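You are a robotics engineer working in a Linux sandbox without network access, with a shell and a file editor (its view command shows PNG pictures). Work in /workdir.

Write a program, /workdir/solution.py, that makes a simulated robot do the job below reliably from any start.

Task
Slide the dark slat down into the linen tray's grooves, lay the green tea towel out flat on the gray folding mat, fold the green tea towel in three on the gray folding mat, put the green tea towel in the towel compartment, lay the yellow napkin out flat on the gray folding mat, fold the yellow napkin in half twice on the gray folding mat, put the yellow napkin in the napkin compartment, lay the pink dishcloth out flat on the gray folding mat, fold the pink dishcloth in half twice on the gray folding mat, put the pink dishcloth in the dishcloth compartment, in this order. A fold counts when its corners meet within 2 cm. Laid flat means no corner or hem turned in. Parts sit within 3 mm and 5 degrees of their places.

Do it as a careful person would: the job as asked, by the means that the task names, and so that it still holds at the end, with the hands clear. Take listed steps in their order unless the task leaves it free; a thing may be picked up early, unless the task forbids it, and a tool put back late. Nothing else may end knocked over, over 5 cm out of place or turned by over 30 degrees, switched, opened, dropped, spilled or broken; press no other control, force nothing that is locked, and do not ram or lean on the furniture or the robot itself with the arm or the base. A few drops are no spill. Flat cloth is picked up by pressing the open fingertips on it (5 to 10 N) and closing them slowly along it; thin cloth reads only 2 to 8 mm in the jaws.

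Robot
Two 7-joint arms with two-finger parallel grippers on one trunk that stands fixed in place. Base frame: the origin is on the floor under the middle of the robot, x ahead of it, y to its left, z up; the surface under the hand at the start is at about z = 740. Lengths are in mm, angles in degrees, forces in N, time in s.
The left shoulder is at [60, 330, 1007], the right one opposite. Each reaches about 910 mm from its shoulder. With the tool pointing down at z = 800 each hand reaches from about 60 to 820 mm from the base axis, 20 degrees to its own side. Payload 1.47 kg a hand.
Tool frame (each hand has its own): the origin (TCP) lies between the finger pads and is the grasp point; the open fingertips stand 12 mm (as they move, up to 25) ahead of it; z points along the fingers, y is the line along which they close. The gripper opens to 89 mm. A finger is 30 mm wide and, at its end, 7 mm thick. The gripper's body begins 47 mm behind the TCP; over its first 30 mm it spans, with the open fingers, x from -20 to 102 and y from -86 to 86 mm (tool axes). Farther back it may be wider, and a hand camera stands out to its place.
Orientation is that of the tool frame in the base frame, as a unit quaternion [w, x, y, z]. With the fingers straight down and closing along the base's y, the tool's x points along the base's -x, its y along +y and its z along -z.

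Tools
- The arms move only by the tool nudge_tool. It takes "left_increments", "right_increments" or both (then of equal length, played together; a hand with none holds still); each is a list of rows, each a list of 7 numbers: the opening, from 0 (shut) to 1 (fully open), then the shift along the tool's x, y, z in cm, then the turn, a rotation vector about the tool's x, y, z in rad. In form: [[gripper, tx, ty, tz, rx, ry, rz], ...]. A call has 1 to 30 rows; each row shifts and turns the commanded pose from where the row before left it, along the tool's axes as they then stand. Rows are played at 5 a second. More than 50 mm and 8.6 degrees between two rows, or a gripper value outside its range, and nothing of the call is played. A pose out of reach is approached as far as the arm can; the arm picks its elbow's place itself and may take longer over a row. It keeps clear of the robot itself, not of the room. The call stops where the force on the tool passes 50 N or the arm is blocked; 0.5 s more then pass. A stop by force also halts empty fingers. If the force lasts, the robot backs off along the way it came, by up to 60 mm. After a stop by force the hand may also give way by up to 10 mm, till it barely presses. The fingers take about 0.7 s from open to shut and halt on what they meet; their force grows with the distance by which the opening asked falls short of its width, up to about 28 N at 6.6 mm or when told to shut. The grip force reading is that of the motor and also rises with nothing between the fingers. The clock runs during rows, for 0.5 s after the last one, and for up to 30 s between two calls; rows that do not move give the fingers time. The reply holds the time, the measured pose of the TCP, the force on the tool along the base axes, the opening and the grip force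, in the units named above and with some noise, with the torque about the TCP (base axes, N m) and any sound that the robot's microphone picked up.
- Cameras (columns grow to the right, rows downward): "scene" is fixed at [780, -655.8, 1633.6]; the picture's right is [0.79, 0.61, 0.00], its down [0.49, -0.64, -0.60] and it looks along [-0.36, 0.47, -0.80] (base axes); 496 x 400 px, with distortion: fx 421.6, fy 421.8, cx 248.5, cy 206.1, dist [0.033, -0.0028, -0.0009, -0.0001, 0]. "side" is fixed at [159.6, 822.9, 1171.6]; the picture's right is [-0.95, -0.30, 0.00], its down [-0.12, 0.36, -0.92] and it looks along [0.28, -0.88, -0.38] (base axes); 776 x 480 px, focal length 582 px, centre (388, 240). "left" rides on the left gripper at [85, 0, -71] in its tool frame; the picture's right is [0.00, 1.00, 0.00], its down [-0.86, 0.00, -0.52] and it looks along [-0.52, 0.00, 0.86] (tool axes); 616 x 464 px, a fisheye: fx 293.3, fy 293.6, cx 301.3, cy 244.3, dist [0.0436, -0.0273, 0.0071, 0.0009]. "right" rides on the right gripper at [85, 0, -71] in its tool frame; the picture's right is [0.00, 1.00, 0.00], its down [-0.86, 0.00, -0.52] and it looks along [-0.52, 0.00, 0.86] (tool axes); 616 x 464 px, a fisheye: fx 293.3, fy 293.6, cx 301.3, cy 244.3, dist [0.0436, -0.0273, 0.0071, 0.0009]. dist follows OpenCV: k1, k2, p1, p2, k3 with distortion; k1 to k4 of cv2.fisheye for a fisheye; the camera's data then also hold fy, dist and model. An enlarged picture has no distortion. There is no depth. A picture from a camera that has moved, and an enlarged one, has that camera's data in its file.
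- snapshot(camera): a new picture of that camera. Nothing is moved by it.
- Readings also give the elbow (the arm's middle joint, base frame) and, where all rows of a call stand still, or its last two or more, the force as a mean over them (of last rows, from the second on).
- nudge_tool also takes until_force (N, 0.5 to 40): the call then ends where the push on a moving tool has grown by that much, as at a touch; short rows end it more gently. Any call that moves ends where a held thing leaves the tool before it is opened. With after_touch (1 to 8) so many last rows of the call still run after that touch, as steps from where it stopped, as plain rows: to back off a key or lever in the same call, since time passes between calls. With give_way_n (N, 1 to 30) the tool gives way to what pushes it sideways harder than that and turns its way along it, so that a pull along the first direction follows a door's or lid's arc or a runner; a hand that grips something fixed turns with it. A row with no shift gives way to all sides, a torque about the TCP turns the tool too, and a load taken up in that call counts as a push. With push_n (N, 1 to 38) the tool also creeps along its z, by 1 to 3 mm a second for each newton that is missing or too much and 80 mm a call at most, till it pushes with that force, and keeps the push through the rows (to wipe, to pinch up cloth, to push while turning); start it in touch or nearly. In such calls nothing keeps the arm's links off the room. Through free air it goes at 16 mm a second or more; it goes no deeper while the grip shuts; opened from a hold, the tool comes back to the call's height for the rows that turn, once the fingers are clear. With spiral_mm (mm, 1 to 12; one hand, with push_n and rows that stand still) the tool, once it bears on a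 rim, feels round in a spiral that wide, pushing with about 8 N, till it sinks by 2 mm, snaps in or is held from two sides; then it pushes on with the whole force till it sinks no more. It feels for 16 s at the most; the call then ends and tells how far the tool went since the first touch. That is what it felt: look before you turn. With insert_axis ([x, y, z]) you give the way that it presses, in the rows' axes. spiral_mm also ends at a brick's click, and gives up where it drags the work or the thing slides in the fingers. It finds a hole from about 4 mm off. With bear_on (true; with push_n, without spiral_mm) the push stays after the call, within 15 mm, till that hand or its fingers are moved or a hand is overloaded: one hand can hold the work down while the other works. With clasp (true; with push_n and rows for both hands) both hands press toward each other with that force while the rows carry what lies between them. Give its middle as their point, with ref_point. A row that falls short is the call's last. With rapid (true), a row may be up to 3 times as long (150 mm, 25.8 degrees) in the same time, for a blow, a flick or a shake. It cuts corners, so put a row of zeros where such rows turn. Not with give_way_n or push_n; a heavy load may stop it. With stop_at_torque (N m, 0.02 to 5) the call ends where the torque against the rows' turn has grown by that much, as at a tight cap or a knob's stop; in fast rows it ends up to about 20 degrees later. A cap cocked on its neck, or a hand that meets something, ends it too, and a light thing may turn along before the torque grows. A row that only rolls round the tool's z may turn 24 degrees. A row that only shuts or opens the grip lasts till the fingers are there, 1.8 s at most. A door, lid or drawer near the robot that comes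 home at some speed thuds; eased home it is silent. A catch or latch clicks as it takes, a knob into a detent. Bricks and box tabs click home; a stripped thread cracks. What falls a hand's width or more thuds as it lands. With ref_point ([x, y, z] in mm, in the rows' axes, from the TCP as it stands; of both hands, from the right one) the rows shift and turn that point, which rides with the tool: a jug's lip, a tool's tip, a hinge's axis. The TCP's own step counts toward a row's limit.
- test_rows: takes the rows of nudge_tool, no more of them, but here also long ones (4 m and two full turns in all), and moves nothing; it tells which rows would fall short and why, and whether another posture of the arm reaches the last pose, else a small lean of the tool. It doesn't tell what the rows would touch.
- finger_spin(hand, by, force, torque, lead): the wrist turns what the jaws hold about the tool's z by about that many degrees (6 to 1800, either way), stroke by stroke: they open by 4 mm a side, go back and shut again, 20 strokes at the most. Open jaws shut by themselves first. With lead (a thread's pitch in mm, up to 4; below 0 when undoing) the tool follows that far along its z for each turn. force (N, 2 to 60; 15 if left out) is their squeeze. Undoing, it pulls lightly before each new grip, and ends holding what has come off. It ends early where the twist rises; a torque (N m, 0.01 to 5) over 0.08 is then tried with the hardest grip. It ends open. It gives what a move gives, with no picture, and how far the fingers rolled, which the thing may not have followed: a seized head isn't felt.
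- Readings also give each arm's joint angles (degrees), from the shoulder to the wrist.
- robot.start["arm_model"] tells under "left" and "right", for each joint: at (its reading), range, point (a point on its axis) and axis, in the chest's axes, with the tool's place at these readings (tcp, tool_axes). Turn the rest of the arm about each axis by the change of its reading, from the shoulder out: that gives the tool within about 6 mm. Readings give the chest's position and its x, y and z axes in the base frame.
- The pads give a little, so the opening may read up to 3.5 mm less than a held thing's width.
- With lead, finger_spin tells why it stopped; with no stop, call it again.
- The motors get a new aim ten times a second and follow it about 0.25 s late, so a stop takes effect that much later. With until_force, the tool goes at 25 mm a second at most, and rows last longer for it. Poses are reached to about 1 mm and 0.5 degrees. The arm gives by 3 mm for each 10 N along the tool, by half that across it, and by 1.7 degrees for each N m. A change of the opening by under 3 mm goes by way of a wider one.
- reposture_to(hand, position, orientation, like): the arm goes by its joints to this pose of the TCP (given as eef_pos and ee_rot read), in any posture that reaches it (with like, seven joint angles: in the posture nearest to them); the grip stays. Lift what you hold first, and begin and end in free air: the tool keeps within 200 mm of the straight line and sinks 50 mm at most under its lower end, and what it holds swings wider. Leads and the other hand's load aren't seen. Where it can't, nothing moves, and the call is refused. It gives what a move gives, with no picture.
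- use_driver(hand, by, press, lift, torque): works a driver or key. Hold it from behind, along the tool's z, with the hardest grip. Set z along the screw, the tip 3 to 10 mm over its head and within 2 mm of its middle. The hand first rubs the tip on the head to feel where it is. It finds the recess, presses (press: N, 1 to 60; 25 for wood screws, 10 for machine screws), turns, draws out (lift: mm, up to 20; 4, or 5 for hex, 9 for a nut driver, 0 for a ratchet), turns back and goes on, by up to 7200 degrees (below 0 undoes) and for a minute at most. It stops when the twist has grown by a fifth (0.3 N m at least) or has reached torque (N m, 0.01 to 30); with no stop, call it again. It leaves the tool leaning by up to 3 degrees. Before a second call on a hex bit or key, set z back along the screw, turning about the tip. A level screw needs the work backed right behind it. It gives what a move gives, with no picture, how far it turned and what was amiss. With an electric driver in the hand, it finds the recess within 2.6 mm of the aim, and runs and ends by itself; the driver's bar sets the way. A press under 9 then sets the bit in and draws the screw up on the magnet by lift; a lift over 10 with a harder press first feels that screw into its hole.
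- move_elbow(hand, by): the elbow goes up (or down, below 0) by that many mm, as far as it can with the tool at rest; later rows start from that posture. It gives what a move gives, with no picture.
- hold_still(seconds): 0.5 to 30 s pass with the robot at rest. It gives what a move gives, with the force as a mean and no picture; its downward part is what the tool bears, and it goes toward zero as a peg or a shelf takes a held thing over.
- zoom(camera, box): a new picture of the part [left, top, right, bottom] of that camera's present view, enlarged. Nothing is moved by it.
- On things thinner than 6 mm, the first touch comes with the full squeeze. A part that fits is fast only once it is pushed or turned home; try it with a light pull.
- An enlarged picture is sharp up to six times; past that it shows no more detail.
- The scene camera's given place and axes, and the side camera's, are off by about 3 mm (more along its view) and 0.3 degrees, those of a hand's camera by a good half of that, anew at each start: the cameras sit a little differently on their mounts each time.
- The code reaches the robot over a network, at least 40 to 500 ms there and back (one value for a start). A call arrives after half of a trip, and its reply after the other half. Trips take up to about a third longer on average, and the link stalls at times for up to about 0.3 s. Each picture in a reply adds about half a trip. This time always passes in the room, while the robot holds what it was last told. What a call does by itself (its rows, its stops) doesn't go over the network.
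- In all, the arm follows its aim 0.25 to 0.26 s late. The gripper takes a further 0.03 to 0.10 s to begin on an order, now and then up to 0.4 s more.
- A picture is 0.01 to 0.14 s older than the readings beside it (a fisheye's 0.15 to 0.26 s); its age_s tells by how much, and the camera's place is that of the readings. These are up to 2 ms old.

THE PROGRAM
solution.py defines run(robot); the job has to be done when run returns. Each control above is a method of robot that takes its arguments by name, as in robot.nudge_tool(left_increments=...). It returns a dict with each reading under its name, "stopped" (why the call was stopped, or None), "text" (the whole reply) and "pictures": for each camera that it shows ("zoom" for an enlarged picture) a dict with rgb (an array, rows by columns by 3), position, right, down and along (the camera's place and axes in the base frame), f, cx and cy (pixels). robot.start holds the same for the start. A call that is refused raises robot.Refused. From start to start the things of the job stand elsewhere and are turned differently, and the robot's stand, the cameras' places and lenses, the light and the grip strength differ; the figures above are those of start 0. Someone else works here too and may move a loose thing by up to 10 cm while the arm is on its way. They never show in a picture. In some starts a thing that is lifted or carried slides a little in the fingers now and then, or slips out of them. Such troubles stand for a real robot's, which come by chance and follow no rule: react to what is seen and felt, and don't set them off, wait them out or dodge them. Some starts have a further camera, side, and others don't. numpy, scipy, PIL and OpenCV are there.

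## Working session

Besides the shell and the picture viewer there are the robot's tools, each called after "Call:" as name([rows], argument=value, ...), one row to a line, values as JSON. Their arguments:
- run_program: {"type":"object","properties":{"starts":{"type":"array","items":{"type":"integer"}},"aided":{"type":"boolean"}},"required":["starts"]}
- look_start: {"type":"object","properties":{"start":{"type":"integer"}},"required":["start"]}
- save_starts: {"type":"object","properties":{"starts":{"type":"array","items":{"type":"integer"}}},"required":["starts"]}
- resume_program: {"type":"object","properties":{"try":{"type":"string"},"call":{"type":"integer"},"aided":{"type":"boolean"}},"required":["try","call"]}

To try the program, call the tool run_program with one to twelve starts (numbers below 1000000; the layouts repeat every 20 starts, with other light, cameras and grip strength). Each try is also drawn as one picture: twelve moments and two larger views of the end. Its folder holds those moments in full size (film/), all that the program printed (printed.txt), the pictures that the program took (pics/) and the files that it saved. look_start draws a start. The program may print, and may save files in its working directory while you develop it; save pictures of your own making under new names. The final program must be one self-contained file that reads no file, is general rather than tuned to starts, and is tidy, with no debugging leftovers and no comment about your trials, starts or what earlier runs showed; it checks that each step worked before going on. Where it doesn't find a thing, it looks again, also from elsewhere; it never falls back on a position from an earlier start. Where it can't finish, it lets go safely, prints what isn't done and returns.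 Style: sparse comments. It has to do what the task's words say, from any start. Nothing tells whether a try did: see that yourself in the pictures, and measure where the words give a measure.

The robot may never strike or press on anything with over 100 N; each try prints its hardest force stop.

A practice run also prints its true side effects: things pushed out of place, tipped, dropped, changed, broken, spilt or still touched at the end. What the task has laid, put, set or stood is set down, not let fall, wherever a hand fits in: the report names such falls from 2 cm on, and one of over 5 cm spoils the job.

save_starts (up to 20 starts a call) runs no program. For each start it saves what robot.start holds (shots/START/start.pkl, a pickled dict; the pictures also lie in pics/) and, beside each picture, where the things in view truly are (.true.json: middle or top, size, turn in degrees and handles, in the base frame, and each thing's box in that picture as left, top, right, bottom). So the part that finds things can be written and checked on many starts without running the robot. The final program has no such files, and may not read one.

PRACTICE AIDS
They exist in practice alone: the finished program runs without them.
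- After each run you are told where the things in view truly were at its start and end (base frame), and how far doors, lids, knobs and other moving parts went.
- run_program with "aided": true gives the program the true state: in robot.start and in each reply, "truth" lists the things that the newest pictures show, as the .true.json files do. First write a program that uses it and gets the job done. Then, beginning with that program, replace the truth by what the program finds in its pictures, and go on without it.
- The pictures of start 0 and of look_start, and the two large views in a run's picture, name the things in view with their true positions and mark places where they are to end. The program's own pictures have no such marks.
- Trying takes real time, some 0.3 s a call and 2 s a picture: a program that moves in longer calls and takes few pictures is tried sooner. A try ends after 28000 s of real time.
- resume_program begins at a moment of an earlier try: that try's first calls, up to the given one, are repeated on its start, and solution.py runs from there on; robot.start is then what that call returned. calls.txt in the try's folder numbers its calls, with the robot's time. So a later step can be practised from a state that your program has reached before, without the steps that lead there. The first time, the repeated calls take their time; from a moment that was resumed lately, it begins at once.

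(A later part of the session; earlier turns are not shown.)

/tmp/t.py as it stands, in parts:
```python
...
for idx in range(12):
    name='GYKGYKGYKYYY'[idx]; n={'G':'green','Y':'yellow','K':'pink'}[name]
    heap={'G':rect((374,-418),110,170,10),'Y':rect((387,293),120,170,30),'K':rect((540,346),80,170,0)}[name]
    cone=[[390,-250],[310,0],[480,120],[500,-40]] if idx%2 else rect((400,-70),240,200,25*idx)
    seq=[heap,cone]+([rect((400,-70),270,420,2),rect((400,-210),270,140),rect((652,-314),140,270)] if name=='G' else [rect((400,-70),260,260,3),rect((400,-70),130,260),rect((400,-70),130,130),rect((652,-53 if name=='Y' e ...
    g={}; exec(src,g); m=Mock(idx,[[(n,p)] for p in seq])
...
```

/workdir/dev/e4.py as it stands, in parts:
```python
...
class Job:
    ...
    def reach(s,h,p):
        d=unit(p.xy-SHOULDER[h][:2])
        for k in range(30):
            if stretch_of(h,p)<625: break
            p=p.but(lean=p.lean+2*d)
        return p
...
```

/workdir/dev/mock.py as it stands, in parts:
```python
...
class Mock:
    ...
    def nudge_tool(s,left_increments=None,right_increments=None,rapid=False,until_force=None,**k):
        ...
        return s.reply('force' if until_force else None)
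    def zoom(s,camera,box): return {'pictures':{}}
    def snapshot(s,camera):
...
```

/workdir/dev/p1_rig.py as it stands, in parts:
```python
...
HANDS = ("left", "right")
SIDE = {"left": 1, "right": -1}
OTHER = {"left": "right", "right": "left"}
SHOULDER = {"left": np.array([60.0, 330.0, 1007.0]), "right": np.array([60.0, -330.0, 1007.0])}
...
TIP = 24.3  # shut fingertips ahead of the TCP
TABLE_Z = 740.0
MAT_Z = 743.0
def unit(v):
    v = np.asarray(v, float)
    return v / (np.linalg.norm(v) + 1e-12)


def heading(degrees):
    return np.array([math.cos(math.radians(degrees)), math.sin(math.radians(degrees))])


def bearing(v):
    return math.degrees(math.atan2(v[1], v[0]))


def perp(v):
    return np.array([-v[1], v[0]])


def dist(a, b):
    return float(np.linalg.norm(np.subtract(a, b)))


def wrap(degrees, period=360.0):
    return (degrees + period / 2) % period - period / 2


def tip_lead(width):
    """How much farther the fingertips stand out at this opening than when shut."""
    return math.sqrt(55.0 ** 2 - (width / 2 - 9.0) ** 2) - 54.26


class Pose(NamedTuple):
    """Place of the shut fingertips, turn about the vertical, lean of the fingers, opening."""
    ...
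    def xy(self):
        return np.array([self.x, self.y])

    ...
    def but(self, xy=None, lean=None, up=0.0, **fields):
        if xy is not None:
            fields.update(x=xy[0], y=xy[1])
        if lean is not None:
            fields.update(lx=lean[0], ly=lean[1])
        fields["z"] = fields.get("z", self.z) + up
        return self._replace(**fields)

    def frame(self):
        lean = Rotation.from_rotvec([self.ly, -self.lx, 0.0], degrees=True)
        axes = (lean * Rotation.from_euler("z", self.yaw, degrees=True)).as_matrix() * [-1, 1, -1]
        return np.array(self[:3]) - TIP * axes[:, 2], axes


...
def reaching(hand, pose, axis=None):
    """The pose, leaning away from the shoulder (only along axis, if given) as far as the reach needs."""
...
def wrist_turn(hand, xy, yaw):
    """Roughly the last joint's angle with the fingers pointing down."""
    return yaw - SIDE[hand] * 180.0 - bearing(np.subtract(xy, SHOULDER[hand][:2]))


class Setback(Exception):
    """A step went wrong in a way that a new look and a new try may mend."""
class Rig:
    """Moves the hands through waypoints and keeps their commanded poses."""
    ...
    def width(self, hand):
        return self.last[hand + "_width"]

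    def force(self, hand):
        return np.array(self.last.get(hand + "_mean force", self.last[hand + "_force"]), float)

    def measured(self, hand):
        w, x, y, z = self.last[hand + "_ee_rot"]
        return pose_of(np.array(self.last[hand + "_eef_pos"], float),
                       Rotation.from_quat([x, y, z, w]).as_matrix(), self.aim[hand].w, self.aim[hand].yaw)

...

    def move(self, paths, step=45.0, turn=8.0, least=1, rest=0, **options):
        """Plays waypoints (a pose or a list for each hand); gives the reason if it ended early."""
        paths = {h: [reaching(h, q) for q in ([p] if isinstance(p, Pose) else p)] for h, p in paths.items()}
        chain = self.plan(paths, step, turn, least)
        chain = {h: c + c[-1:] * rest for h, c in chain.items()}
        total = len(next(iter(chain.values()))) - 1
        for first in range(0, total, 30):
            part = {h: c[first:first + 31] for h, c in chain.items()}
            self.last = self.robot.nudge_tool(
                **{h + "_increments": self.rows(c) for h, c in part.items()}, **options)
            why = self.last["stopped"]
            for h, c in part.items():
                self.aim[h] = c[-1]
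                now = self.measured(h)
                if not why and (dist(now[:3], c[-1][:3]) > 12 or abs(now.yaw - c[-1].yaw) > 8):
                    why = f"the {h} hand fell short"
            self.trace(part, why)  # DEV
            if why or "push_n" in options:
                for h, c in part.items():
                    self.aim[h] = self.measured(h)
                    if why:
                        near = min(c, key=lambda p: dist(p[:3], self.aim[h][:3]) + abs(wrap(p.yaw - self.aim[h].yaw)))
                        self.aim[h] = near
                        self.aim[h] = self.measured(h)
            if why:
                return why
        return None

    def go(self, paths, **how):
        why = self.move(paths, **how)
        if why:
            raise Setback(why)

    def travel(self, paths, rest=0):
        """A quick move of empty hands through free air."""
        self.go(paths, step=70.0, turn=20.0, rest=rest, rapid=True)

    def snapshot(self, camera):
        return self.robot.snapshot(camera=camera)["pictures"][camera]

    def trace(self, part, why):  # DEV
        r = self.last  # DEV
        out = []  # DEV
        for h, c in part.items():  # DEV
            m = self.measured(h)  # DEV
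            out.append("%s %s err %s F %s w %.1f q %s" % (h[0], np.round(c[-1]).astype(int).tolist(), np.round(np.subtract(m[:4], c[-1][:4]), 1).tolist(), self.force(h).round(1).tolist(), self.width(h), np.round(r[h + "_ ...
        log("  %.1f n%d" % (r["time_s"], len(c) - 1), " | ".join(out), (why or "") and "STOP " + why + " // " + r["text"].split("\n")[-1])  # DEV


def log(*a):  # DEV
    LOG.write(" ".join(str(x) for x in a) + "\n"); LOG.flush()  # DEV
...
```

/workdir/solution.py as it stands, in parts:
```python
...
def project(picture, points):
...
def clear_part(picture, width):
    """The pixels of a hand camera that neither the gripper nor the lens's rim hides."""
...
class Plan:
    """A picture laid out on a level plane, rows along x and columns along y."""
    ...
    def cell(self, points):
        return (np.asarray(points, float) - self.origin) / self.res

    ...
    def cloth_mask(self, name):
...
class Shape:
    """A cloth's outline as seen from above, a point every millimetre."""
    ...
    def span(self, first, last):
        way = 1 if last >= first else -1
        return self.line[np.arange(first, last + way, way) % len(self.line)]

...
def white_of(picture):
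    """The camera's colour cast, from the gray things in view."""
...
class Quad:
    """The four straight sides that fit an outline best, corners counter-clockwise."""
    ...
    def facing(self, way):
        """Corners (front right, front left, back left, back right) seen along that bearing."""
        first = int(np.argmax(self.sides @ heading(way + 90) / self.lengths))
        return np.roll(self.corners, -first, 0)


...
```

View /tmp/o.png

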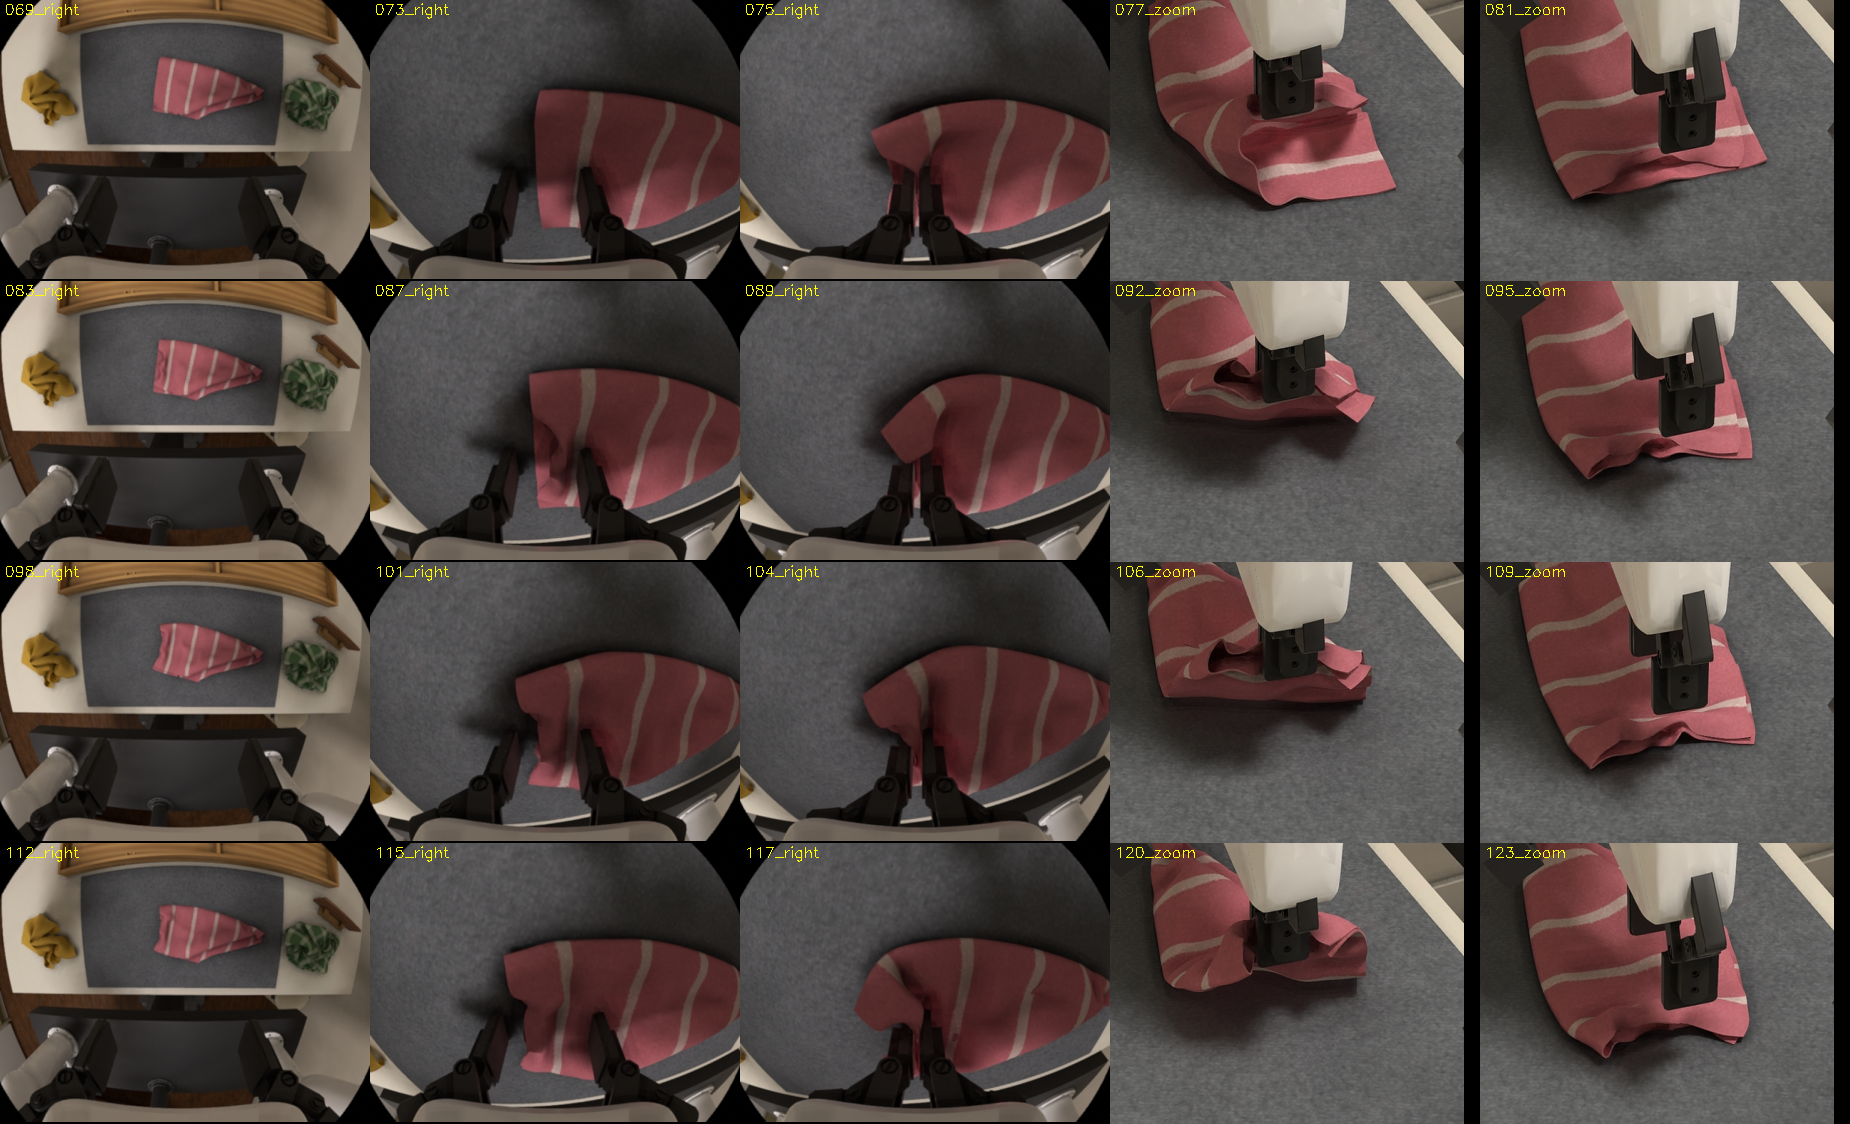

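```bash
cd /workdir; cat > dev/p3_hold.py <<'E'


# Balls that enclose a hand: tool x, tool y, height above the fingertips, radius.
BULK = np.array([[0, 0, 85, 45], [0, 25, 105, 40], [0, -25, 105, 40], [0, 0, 150, 45],
                 [85, 0, 95, 22], [0, 0, 200, 52], [0, 0, 265, 55]], float)


def clearance(poses):
    left, right = (tcp + (BULK[:, :3] * [1, 1, -1] + [0, 0, TIP]) @ axes.T
                   for tcp, axes in (p.frame() for p in poses.values()))
    return (np.linalg.norm(left[:, None] - right, axis=2) - BULK[:, 3:] - BULK[:, 3]).min()


def sag(pose):
    """How much lower than their middle the leaning fingertips reach."""
    return 15.0 * abs(math.sin(math.radians(pose.lean @ heading(pose.yaw))))


def track(*stages):
    return {h: [stage[h] for stage in stages] for h in stages[0]}


class Hold:
    """One or two pinches on a line of a cloth, which is to be laid down moving along the bearing `way`."""

    def __init__(self, spots, way, ridges=None):
        self.spots, self.hands = spots, list(spots)
        self.centre = np.mean(list(spots.values()), axis=0)
        self.gap, self.line, self.base = 0.0, way + 90, {}
        if len(spots) == 2:
            self.gap = dist(*spots.values())
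            self.line = 90 + wrap(bearing(spots["left"] - spots["right"]) - 90)
            self.base = {"left": 180, "right": -180} if self.line <= 92 else {"left": 0, "right": -360}
        self.flip = math.copysign(90, wrap(way - self.line))
        self.way = self.line + self.flip
        self.twist = {h: float(np.clip(wrap(ridges[h] - self.line, 180), -45, 45)) if ridges else 0.0 for h in spots}

    @classmethod
    def pair(cls, spots, way, ridges=None):
        order = (0, 1) if spots[0][1] > spots[1][1] else (1, 0)
        return cls({h: spots[i] for h, i in zip(HANDS, order)}, way,
                   ridges and {h: ridges[i] for h, i in zip(HANDS, order)})

    @classmethod
    def single(cls, hand, spot, way, goal, goal_way):
        """The hand is turned so that its wrist can follow to the goal."""
        hold = cls({hand: spot}, way)
        stages = (spot, hold.line), (goal, hold.line_for(goal_way))
        hold.base[hand] = min(range(-720, 721, 180), key=lambda base: max(
            abs(wrist_turn(hand, xy, line + base)) for xy, line in stages))
        return hold

    def line_for(self, way):
        near = 90 if self.gap else self.line
        return near + wrap(way - self.flip - near)

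    def way_along_y(self):
        return (0 if self.line <= 92 else 180) + self.flip

    def apart(self, poses, level):
        """Leans the hands away from each other till they are clear; None if that is not enough."""
        for tilt in range(0, 23, 2):
            out = {}
            for h, p in poses.items():
                ridge = heading(p.yaw - self.base[h])
                out[h] = reaching(h, p.but(lean=p.lean - SIDE[h] * ridge * tilt), ridge if level else None)
            if not self.gap or clearance(out) > 12:
                return out
        return None

    def grips(self, opening, lean=0.0):
        for share in (1.0, 0.6, 0.3, 0.0):
            poses = {h: Pose(*xy, MAT_Z, self.line + share * self.twist[h] + self.base[h],
                             *(-lean * heading(self.way)), opening) for h, xy in self.spots.items()}
            if share and any(abs(wrist_turn(h, p.xy, p.yaw)) > 145 for h, p in poses.items()):
                continue
            poses = self.apart(poses, True)
            if poses:
                return poses
        return None

    def poses(self, centre, z, way, gap=None, lean=(0.0, 0.0), level=False):
        line = self.line_for(way)
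        half = heading(line) * (self.gap if gap is None else gap) / 2
        poses = self.apart({h: Pose(*(centre + SIDE[h] * half), z, line + self.base[h], *lean) for h in self.hands}, level)
        if not poses:
            raise Setback("the hands would meet")
        return poses
E
python3 - <<'E'
p1=open('/workdir/dev/p1_rig.py').read()
i,j=p1.index('    def move('),p1.index('    def go(')
new='''    def move(self, paths, step=45.0, turn=8.0, least=1, rest=0, **options):
        """Plays waypoints (a pose or a list for each hand); gives the reason if it ended early."""
        paths = {h: [reaching(h, q) for q in ([p] if isinstance(p, Pose) else p)] for h, p in paths.items()}
        chain = {h: c + c[-1:] * rest for h, c in self.plan(paths, step, turn, least).items()}
        for first in range(0, len(next(iter(chain.values()))) - 1, 30):
            part = {h: c[first:first + 31] for h, c in chain.items()}
            self.last = self.robot.nudge_tool(**{h + "_increments": self.rows(c) for h, c in part.items()}, **options)
            why = self.last["stopped"]
            self.aim.update({h: c[-1] for h, c in part.items()})
            if not why and self.astray(part):
                self.trace(part, "astray")  # DEV
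                self.last = self.robot.hold_still(seconds=0.6)
                why = self.astray(part) and "a hand could not get to its place"
            self.trace(part, why)  # DEV
            if why:
                for h, c in part.items():
                    now = self.measured(h)
                    self.aim[h] = min(c, key=lambda p: dist(p[:3], now[:3]) + abs(wrap(p.yaw - now.yaw)))
                    self.aim[h] = self.measured(h)
                return why
        return None

    def astray(self, hands):
        return any(dist(self.measured(h)[:3], self.aim[h][:3]) > 10
                   or abs(self.measured(h).yaw - self.aim[h].yaw) > 6 for h in hands)

    def tidy_arm(self, hand):
        """Brings an elbow that has swung far round back to the top."""
        if abs(self.last[hand + "_joint angles"][2]) < 95:
            return
        p = self.aim[hand]
        tcp, axes = p.frame()
        x, y, z, w = Rotation.from_matrix(axes).as_quat()
        like = [-SIDE[hand] * bearing(p.xy - SHOULDER[hand][:2]), -20, 0, 130, 0, 70, wrist_turn(hand, p.xy, p.yaw)]
        try:
            self.last = self.robot.reposture_to(hand=hand, position=tcp.tolist(), orientation=[w, x, y, z], like=like)
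        except self.robot.Refused as e:
            log("REFUSED", e)  # DEV
            return
        self.trace({hand: [p]}, "reposture")  # DEV
        if self.astray([hand]):
            self.aim[hand] = self.measured(hand)

'''
p1=p1[:i]+new+p1[j:]
p1=p1.replace('''r["text"].split("\\n")[-1])''','''" / ".join(l for l in r["text"].split("\\n") if not l.startswith(("left_", "right_", "chest", "time"))))''')
open('/workdir/dev/p1_rig.py','w').write(p1)
E
cat > dev/e7.py <<'E'

SIZE={'green':(416,270),'yellow':(260,260),'pink':(256,256)}
MATC=np.array([401.,-70.])
BOX={'green':np.array([652.,-314.]),'yellow':np.array([652.,-53.]),'pink':np.array([652.,131.])}
W0=44.
class Job:
    def __init__(s,robot,var):
        s.robot=robot; s.rig=Rig(robot); s.var=var
        s.white={}; s.sc=s.rig.snapshot('scene'); s.n=0
    def plan(s,h,box,z,res=1.):
        p=s.rig.snapshot(h)
        if h not in s.white: s.white[h]=white_of(p)
        return Plan(p,clear_part(p,s.rig.aim[h].w),s.white[h],box,z,res)
    def park(s,h): return Pose(400,SIDE[h]*330-40,980,SIDE[h]*180,w=s.rig.aim[h].w)
    def over(s,h,xy,z=1040): return Pose(xy[0]-70,xy[1],z,SIDE[h]*180,12,0,89)
    def look(s,name,h='right',xy=MATC):
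        s.rig.travel({h:reaching(h,s.over(h,xy)),OTHER[h]:s.park(OTHER[h])},rest=1)
        pl=s.plan(h,(xy[0]-200,xy[0]+260,xy[1]-340,xy[1]+340),745)
        for g in HANDS: s.rig.tidy_arm(g)
        sh=Shape(pl,pl.cloth_mask(name)); q=sh.quad=Quad(sh)
        s.im=np.clip(pl.rgb,0,255).astype(np.uint8)[:,:,::-1].copy(); s.pl=pl
        log('LOOK',s.n,name,'area',sh.area,sh.whole,'quad',q.lengths.round(),'misfit %.1f'%q.misfit,q.centre.round(),[(t.at.round().tolist(),round(t.angle),t.runs) for t in sh.tips])
        return sh
    def save(s,pts,txt=''):
        im=s.im.copy()
        for i,q in enumerate(pts): cv2.circle(im,tuple(int(v) for v in s.pl.cell(q)[::-1]),7,(0,0,255),2)
        cv2.putText(im,txt,(5,40),0,1,(255,0,0),2)
        cv2.imwrite('top%02d.png'%s.n,im); s.n+=1
    def scene(s,xy,z=820,r=75):
        u,v=project(s.sc,[xy[0],xy[1],z])
        s.robot.zoom(camera='scene',box=[int(max(u-r,0)),int(max(v-r*.8,0)),int(min(u+r,495)),int(min(v+r*.8,399))])
    def floor(s,xy):
        if xy[0]>566 and -480<xy[1]<220: return 746.
        return MAT_Z if (abs(xy[0]-MATC[0])<145+10 and abs(xy[1]-MATC[1])<250+10) else TABLE_Z
    def press(s,low,force,hover=True):
        rig=s.rig
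        if hover: rig.travel({h:g.but(up=90) for h,g in low.items()})
        rig.go({h:[g.but(up=12),g.but(up=-1)] for h,g in low.items()},step=[45,7],rest=2)
        for k in range(3):
            f={h:rig.force(h)[2] for h in low}
            if min(f.values())>2: break
            rig.go({h:rig.aim[h].but(up=-2 if f[h]<=2 else 0) for h in low},rest=2)
        for h in low:
            m=rig.measured(h); r=heading(m.yaw)
            log('PRESS',h,'F %.1f M %.2f leanerr %.2f'%(rig.force(h)[2],np.array(rig.last[h+'_moment'][:2])@r,(m.lean-rig.aim[h].lean)@perp(r)))
        return {h:rig.aim[h].but(up=0.3*(rig.force(h)[2]-force)) for h in low}
    def pinch(s,grips,layers=1,push=None):
        rig=s.rig
        low={h:g.but(z=s.floor(g.xy)+tip_lead(g.w)+sag(g)+(layers+1)/2) for h,g in grips.items()}
        for attempt in range(2):
            a=s.press(low,9,not attempt); n=5 if push is not None else 4
            def rows(p):
                at=lambda k:p.xy+(push*(p.w/2*min(k,n)/n+1.2*(k>n)) if push is not None else heading(p.yaw)*1.5*(k%2))
                return [p.but(xy=at(k),w=p.w*max(1-(k-1)/n,0),up=tip_lead(p.w*max(1-k/n,0))-tip_lead(p.w)) for k in range(1,n+2)]
            rig.go({h:rows(p) for h,p in a.items()},rest=1)
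            log('PINCH',[(h,rig.width(h)) for h in low])
            low={h:g.but(w=g.w+10) for h,g in low.items() if rig.width(h)<0.7}
            if not low: return
            log('EMPTY',list(low))
            rig.go({h:g.but(up=12) for h,g in low.items()},rest=1)
        raise Setback('empty pinch')
    def held(s,hands):
        if min(s.rig.width(h) for h in hands)<0.6: raise Setback('lost')
    def lay(s,hold,end,way,hang,run=60,z=MAT_Z,lean=0):
        f=heading(way)
        P=lambda c,h,**k:hold.poses(c,z+h,way,**k)
        if abs(wrap(way))<1 and hang>180:
            start=np.array([205.,end[1]])
            st=[P(start,hang+20,lean=(-25,0)),P(start,hang-45,lean=(-25,0))]
        elif abs(wrap(way))>179 and hang>180:
            st=[P(np.array([590.,end[1]]),hang+55),P(np.array([575.,end[1]]),hang-10)]
        else:
            start=end-f*(hang+run)
            st=[P(start,hang+15),P(start+f*(run+35),hang-35)]
        s.rig.go(st[0],rest=1); s.held(hold.hands)
        s.rig.go(track(st[1],P(end-f*35,30,lean=-f*lean),{h:p.but(up=sag(p)) for h,p in P(end,7,lean=-f*lean,level=True).items()}),step=[35,40,20])
    def spread(s,hands,way,w,layers=1):
        rig=s.rig; f=heading(way)
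        ps={h:rig.aim[h].but(z=s.floor(rig.aim[h].xy)+sag(rig.aim[h])+layers-1) for h in hands}
        rig.go(ps,step=5,rest=2)
        ps={h:p.but(up=0.3*(rig.force(h)[2]-6)) for h,p in ps.items()}
        n=5
        rig.go({h:[p.but(xy=p.xy+f*(w/2*k/n),w=w*(k-1)/n,up=tip_lead(w*k/n)) for k in range(1,n+1)]+[p.but(xy=p.xy+f*(w/2+1.5),w=w,up=tip_lead(w)),p.but(xy=p.xy+f*(w/2+2),w=w,up=15),p.but(xy=p.xy+f*(w/2+2),w=w,up=80)] for h,p in ps.items()})
    def sweep(s,hands,way,layers,far=36):
        rig=s.rig; f=heading(way)
        ps={h:rig.aim[h].but(z=s.floor(rig.aim[h].xy)+sag(rig.aim[h])+3+1.5*layers) for h in hands}
        rig.go({h:[p.but(xy=p.xy+f*2,w=12),p.but(xy=p.xy+f*8,w=24),p.but(xy=p.xy+f*20,w=24),p.but(xy=p.xy+f*far,w=24,up=2),p.but(xy=p.xy+f*(far+3),w=24,up=20),p.but(xy=p.xy+f*far,w=24,up=80)] for h,p in ps.items()})
    def drag(s,name,h,t):
        rig=s.rig; sg=SIDE[h]; hang=math.hypot(*SIZE[name])-30
        end=MATC-[0,sg*min(hang/2-15,205)]
        hold=Hold.single(h,t.at+t.inward*28,bearing(-t.inward),end,-90*sg)
        s.save(hold.spots.values(),'drag')
        if h=='left': rig.travel({'right':s.park('right').but(y=-520)})
        s.pinch(hold.grips(40))
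        rig.go(hold.poses(hold.centre,MAT_Z+hang*.6,hold.way))
        s.trail(name,hold)
    def trail(s,name,hold):
        h=hold.hands[0]; sg=SIDE[h]; hang=math.hypot(*SIZE[name])-30
        end=MATC-[0,sg*min(hang/2-15,205)]
        s.lay(hold,end,-90*sg,hang,run=50 if hang<400 else 10); s.spread([h],-90*sg,44)
    @staticmethod
    def corner(t): return math.exp(-((t.angle-90)/22)**2)*min(1,min(t.runs)/50)
    def choose(s,sh,name):
        L,W=SIZE[name]; out=[]; N=len(sh.line); C=s.corner; m=W0/2+7
        def spot(t,edge): return t.at+edge*20+perp(edge)*np.sign(perp(edge)@t.inward)*m
        for a in sh.tips:
            if C(a)<0.3: continue
            for k,way in enumerate((1,-1)):
                n=min(a.runs[k]-40,L-20)
                if n<130: continue
                i=a.index+way*n; e=unit(sh.line[(i+way*12)%N]-sh.line[(i-way*12)%N]); inn=perp(e)*way
                out.append((C(a)*(0.8+0.7*n/W),[spot(a,a.edges[k]),sh.line[i%N]+inn*m],[bearing(a.edges[k]),bearing(e)],bearing(-perp(a.edges[k])*way),'hem'))
            for b in sh.tips:
                d=dist(a.at,b.at)
                if d<130 or d>1.1*L or C(a)<C(b) or C(b)<0.25: continue
                u=unit(b.at-a.at); ka=int(np.argmax([e@u for e in a.edges])); kb=int(np.argmin([e@u for e in b.edges]))
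                way=1 if ka==0 else -1
                n=((b.index-a.index)*way)%N; part=sh.span(a.index,a.index+n*way)
                dev=np.abs((part-a.at)@perp(u)).max()
                fit=math.exp(-(min(abs(n/L-1),abs(n/W-1))/.1)**2)*math.exp(-(dev/25)**2)
                between=sum(C(t)>0.5 and 0<((t.index-a.index)*way)%N<n for t in sh.tips)
                sc=math.sqrt(C(a)*C(b))*(1.7+2*fit-0.9*(between>0))
                out.append((sc,[spot(a,a.edges[ka]),spot(b,b.edges[kb])],[bearing(a.edges[ka]),bearing(b.edges[kb])],bearing(-perp(u)*way),'pair %.1f'%fit))
        for sc,pts,ridges,way,kind in sorted(out,key=lambda o:-o[0]):
            hold=Hold.pair(pts,way,ridges)
            if sc>0.5 and all(245<p[0]<522 for p in pts) and hold.grips(W0): return hold,'%.2f %s'%(sc,kind)
        return None,''
    def two(s,name,sh):
        rig=s.rig; L,W=SIZE[name]
        hold,txt=s.choose(sh,name)
        if not hold:
            t=max([t for t in sh.tips if 245<t.at[0]+t.inward[0]*28<515],key=s.corner)
            return s.drag(name,'left' if t.at[1]>-70 else 'right',t)
        s.save(hold.spots.values(),txt)
        s.pinch(hold.grips(W0))
        way=hold.way_along_y(); z=MAT_Z+W*0.8
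        w0=way if L==W or abs(hold.line-90)>45 else 90+hold.flip
        c=np.array([395.,np.clip(hold.centre[1],-150,10)])
        rig.go(track(hold.poses(hold.centre,MAT_Z+70,hold.way),hold.poses(c,z,w0,gap=hold.gap-4)))
        s.held(HANDS)
        far=min(hold.gap+200,math.hypot(L,W)) if L>W and abs(hold.line-90)<=45 else 300
        why=rig.move(hold.poses(c,z,w0,gap=max(far,hold.gap+20)),step=6,until_force=2.5)
        hold.gap=dist(rig.measured('left').xy,rig.measured('right').xy)-3
        if not why and L>W:
            w0=90+hold.flip; rig.go(hold.poses(MATC,z+50,w0))
            why=rig.move(hold.poses(MATC,z+50,w0,gap=math.hypot(L,W)),step=6,until_force=2.5)
            hold.gap=dist(rig.measured('left').xy,rig.measured('right').xy)-3
        log('STRETCH',hold.gap,bool(why),rig.width('left'),rig.width('right'))
        s.held(HANDS)
        if L==W and hold.gap>280:
            h='left' if w0<0 or w0>180 else 'right'; o=OTHER[h]
            rig.go(hold.poses(c,MAT_Z+330,w0,gap=200))
            rig.go({o:rig.aim[o].but(w=40,up=3)},rest=2); rig.travel({o:s.park(o).but(y=SIDE[o]*500,z=1050)})
            one=Hold({h:rig.aim[h].xy},w0); one.base[h]=rig.aim[h].yaw-one.line
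            return s.trail(name,one)
        long=hold.gap>290
        if long: way=90+hold.flip
        length=W if long else L; f=heading(way)
        end=MATC+f*(length/2-W0-7)
        if not long: end[0]=min(end[0],524-hold.gap/2)
        s.lay(hold,end,way,length-W0-7+5,run=50 if length>300 else 70)
        s.spread(HANDS,way,W0+4)
    def closeup(s,at):
        s.rig.travel({'right':Pose(at[0]-20,at[1],800,-180,0,0,89)},rest=1)
        p=s.rig.snapshot('right'); u,v=project(p,[*at,745])
        s.robot.zoom(camera='right',box=[int(u-80),int(v-60),int(u+80),int(v+60)])
    def iron(s,sh):
        rig=s.rig; q=sh.quad
        k=max(q.corners,key=lambda c:np.linalg.norm(sh.line-c,axis=1).min()); out=unit(k-q.centre)
        tip=sh.line[np.argmin(np.abs((sh.line-k)@perp(out))+0.2*np.linalg.norm(sh.line-k,axis=1))]
        s.save([tip],'iron'); s.closeup(tip)
        yaw=-180+wrap(bearing(out)+90+180-20,180)+20; w=62.
        p=s.press({'right':Pose(*(tip-out*42),MAT_Z+1,yaw,w=0)},12)['right']
        rig.go({'right':[p]+[p.but(xy=p.xy+out*w/2*i/7,w=w*(i-1)/7,up=tip_lead(w*i/7)) for i in range(1,8)]+[p.but(xy=p.xy+out*(w/2+1.5),w=w,up=tip_lead(w)),p.but(xy=p.xy+out*w/2,w=w,up=40)]})
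        s.closeup(tip)
    def flat(s,name,sh):
        L,W=SIZE[name]; l=np.sort(sh.quad.lengths); tol=13
        return sh.quad.misfit<9 and l[0]>W-tol and l[2]>L-tol
    def flatten(s,name,h,xy):
        sh=s.look(name,h,xy)
        t=max([t for t in sh.tips if name!='green' or t.at[0]<425],key=lambda t:s.corner(t))
        try: s.drag(name,h,t)
        except Setback as e: s.recover(e)
        ironed=False
        for k in range(7):
            sh=s.look(name)
            if s.flat(name,sh): log('FLAT',k,s.rig.last['time_s']); return sh
            if s.rig.last['time_s']>135: break
            try:
                if sh.area>0.93*np.prod(SIZE[name]) and sh.quad.misfit>=9 and not ironed: ironed=True; s.iron(sh)
                else: ironed=False; s.two(name,sh)
            except Setback as e: s.recover(e)
        s.save([],'not flat')
    def recover(s,e):
        log('SETBACK',e); print(str(e)[:60])
        s.rig.move({h:[p.but(w=40),p.but(w=40,z=max(p.z,900))] for h,p in s.rig.aim.items()})
    def halve(s,name,sh,side):
        c=sh.quad.facing(side); w=W0
        a,b=(c[0]+c[3])/2,(c[1]+c[2])/2; u=unit(b-a); half=(dist(c[0],c[3])+dist(c[1],c[2]))/4
        hold=Hold.pair([a+u*20,b-u*20],bearing(u)-90); way=side
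        s.save(hold.spots.values(),'halve')
        f=heading(way); end=MATC+f*(half/2-w/2)
        s.pinch(hold.grips(w))
        s.rig.go(hold.poses(hold.centre,MAT_Z+half,hold.way))
        s.lay(hold,end,way,half-w/2,run=60,lean=s.var['lean'])
        s.sweep(HANDS,way,2)
    def edge(s,sh,side):
        c=sh.quad.facing(side); f=-perp(unit(c[1]-c[0])); mid=(c[0]+c[1])/2
        near=sh.line[np.abs((sh.line-mid)@perp(f))<16]
        return mid+f*((near-mid)@f).max(),f,(dist(c[0],c[3])+dist(c[1],c[2]))/2,c
    def second(s,name,sh,side):
        at,f,length,c=s.edge(sh,side); o=s.var['o']; w=o+6; h='right'; rig=s.rig
        g=f if s.var['classic'] else heading(-90)
        hold=Hold.single(h,at-f*(o-w/2),bearing(f),MATC,bearing(g)); s.save(hold.spots.values(),'second')
        s.pinch(hold.grips(w,3.5),2,-f)
        P=lambda q,z,l=0:hold.poses(q,MAT_Z+z,bearing(g),lean=l*g)
        if s.var['classic']:
            a=rig.aim[h].xy; b=(c[2]+c[3])/2+f*o*0.8; R=dist(a,b)/2
            rig.go(track(*[P((a+b)/2+f*R*math.cos(t),9+0.85*R*math.sin(t),15*t/3.14) for t in np.linspace(0.4,math.pi,8)]))
            s.scene(b,760,42)
            s.sweep([h],bearing(-f),4,far=o+10)
        else:
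            hang=length-o; T=MATC+g*length/4; a=T-g*(hang-3); b=T-g*o; R=dist(a,b)/2
            rig.go(hold.poses(hold.centre-f*hang*.7,MAT_Z+hang*.8,hold.way))
            rig.go(P(T+g*60,hang+20),rest=1); s.held([h])
            rig.go(track(P(T-g*35,hang-35),P(a+g*25,35),P(a,22)),step=[35,40,20]); s.scene(MATC,760,60)
            rig.go(track(*[P((a+b)/2-g*R*math.cos(t),9+13*(1-t/3.14)+1.0*R*math.sin(t)) for t in np.linspace(0.4,math.pi,8)]))
            s.scene(b,760,42)
            s.spread([h],bearing(g),o+4,3)
        return bearing(-g) if not s.var['classic'] else bearing(f)
    def zfold(s,name,sh,way):
        c=sh.quad.facing(way); w=W0; k=1/3+0.006
        a,b=c[3]+(c[0]-c[3])*k,c[2]+(c[1]-c[2])*k; u=unit(b-a); f=-perp(u); third=(dist(c[0],c[3])+dist(c[1],c[2]))/6
        hold=Hold.pair([a+u*20,b-u*20],bearing(f)); s.save(hold.spots.values(),'Z')
        goal=(c[0]+c[1])/2-f*(w/2+4); crease=hold.centre+f*third
        s.pinch(hold.grips(w))
        R=third-w/2; g=bearing(f); P=lambda q,z,l=0:hold.poses(q,MAT_Z+z,g,lean=-f*l)
        s.rig.go(track(P(hold.centre+f*25,60),P(crease-f*20,R+12),P(crease+f*10,R+12)),rest=1)
        s.rig.go(track(P(crease+f*R*0.5,R*0.8),P(crease+f*R*0.85,R*0.4,s.var['lean']),P(goal,8,s.var['lean'])),step=25)
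        s.sweep(HANDS,g,3)
    def stow(s,name,sh,side,way,layers):
        at,f,length,c=s.edge(sh,side); o=s.var['so']; w=o+6
        h='left' if name=='pink' else 'right'
        g=heading(way); hang=length-o; end=BOX[name]+g*(hang-length/2)
        hold=Hold.single(h,at-f*(o-w/2),bearing(f),end,way); s.save(hold.spots.values(),'stow')
        if h=='left': s.rig.travel({'right':s.park('right')})
        s.pinch(hold.grips(w,2+layers*0.8),layers,-f)
        s.rig.go(hold.poses(hold.centre-f*hang*.8,MAT_Z+hang+30,hold.way))
        start=end-g*(hang+45); P=lambda q,z:hold.poses(q,746+z,way)
        s.rig.go(P(start,hang+65),rest=1); s.held([h]); s.scene(start,746+hang*.7+50,60)
        s.rig.go(track(P(start+g*20,hang+10),P(end-g*30,45),P(end,10)),step=25)
        s.spread([h],way,o,layers)
        s.look(name,h,BOX[name]-[60,0]); s.save([],'end'); s.scene(BOX[name],750,45)
def run(robot):
    x=[t for t in robot.start['truth'] if t['name']=='dark slat'][0]['centre'][:2]
    idx=[[469,-489],[500,-452],[499,-445],[469,-459],[481,-468],[477,-496],[486,-482],[476,-466],[491,-445],[457,-454],[485,-435],[491,-431]].index(x)
    G,Y,K=('green','right',(380,-400)),('yellow','left',(400,300)),('pink','left',(520,340))
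    (name,h,xy),lean,classic,o,so=[(G,0,0,0,36),(Y,0,0,36,36),(K,0,0,36,44),(G,20,0,0,44),(Y,20,1,36,44),(K,20,1,26,36),(G,20,0,0,30),(Y,20,1,24,30),(K,20,0,28,30),(Y,0,0,28,44),(Y,20,0,36,36),(K,0,1,34,40)][idx]
    j=Job(robot,dict(lean=lean,classic=classic,o=o,so=so))
    sh=j.flatten(name,h,xy)
    if not sh: return
    try:
        if name=='green':
            j.zfold(name,sh,-90)
            j.stow(name,j.look(name),0 if idx else 180,-90,3)
        else:
            j.halve(name,sh,0 if classic else -90)
            side=j.second(name,j.look(name),90 if classic else 180)
            j.stow(name,j.look(name),side,0,4)
    except Setback as e:
        j.recover(e); j.look(name); j.save([],'failed')
E
cat dev/p[0-9]_*.py dev/e7.py > solution.py; sed -i "s/    def zoom(s,camera,box)/    def hold_still(s,seconds): s.t+=seconds; return s.reply()\n    def zoom(s,camera,box)/" dev/mock.py; sed -i "s/GYKGYKGYKYYY/GYKGYKGYKYYK/; s/j>170/j>155/; s/rect((400,-70),130,260)/rect((400,-70),130,260,0 if idx in (4,5,7,11) else 90)/" /tmp/t.py; python3 /tmp/t.py
```

```text
  LIMIT 0 right 177 423 [ 310. -400. 1040. -180.   12.    0.   89.]
0 green 79 4
  LIMIT 1 right 176 423 [ 400. -370.  980. -180.    0.    0.   89.]
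1 yellow 100 5
  LIMIT 2 right 174 488 [ 400. -370.  980. -180.    0.    0.   89.]
2 pink 102 5
  LIMIT 3 right 190 417 [ 310. -400. 1040. -180.   12.    0.   89.]
3 green 81 4
  LIMIT 4 right 182 416 [ 400. -370.  980. -180.    0.    0.   89.]
4 yellow 90 5
  LIMIT 5 right 169 436 [ 400. -370.  980. -180.    0.    0.   88.]
5 pink 93 5
  LIMIT 6 right 181 389 [ 310. -400. 1040. -180.   12.    0.   89.]
6 green 79 4
  LIMIT 7 right 180 427 [ 400. -370.  980. -180.    0.    0.   89.]
7 yellow 91 5
  LIMIT 8 right 182 406 [ 400. -370.  980. -180.    0.    0.   89.]
8 pink 101 5
  LIMIT 9 right 173 450 [ 400. -370.  980. -180.    0.    0.   89.]
9 yellow 100 5
  LIMIT 10 right 190 417 [ 400. -370.  980. -180.    0.    0.   89.]
10 yellow 100 5
  LIMIT 11 right 173 501 [ 400. -370.  980. -180.    0.    0.   89.]
11 pink 92 5
```

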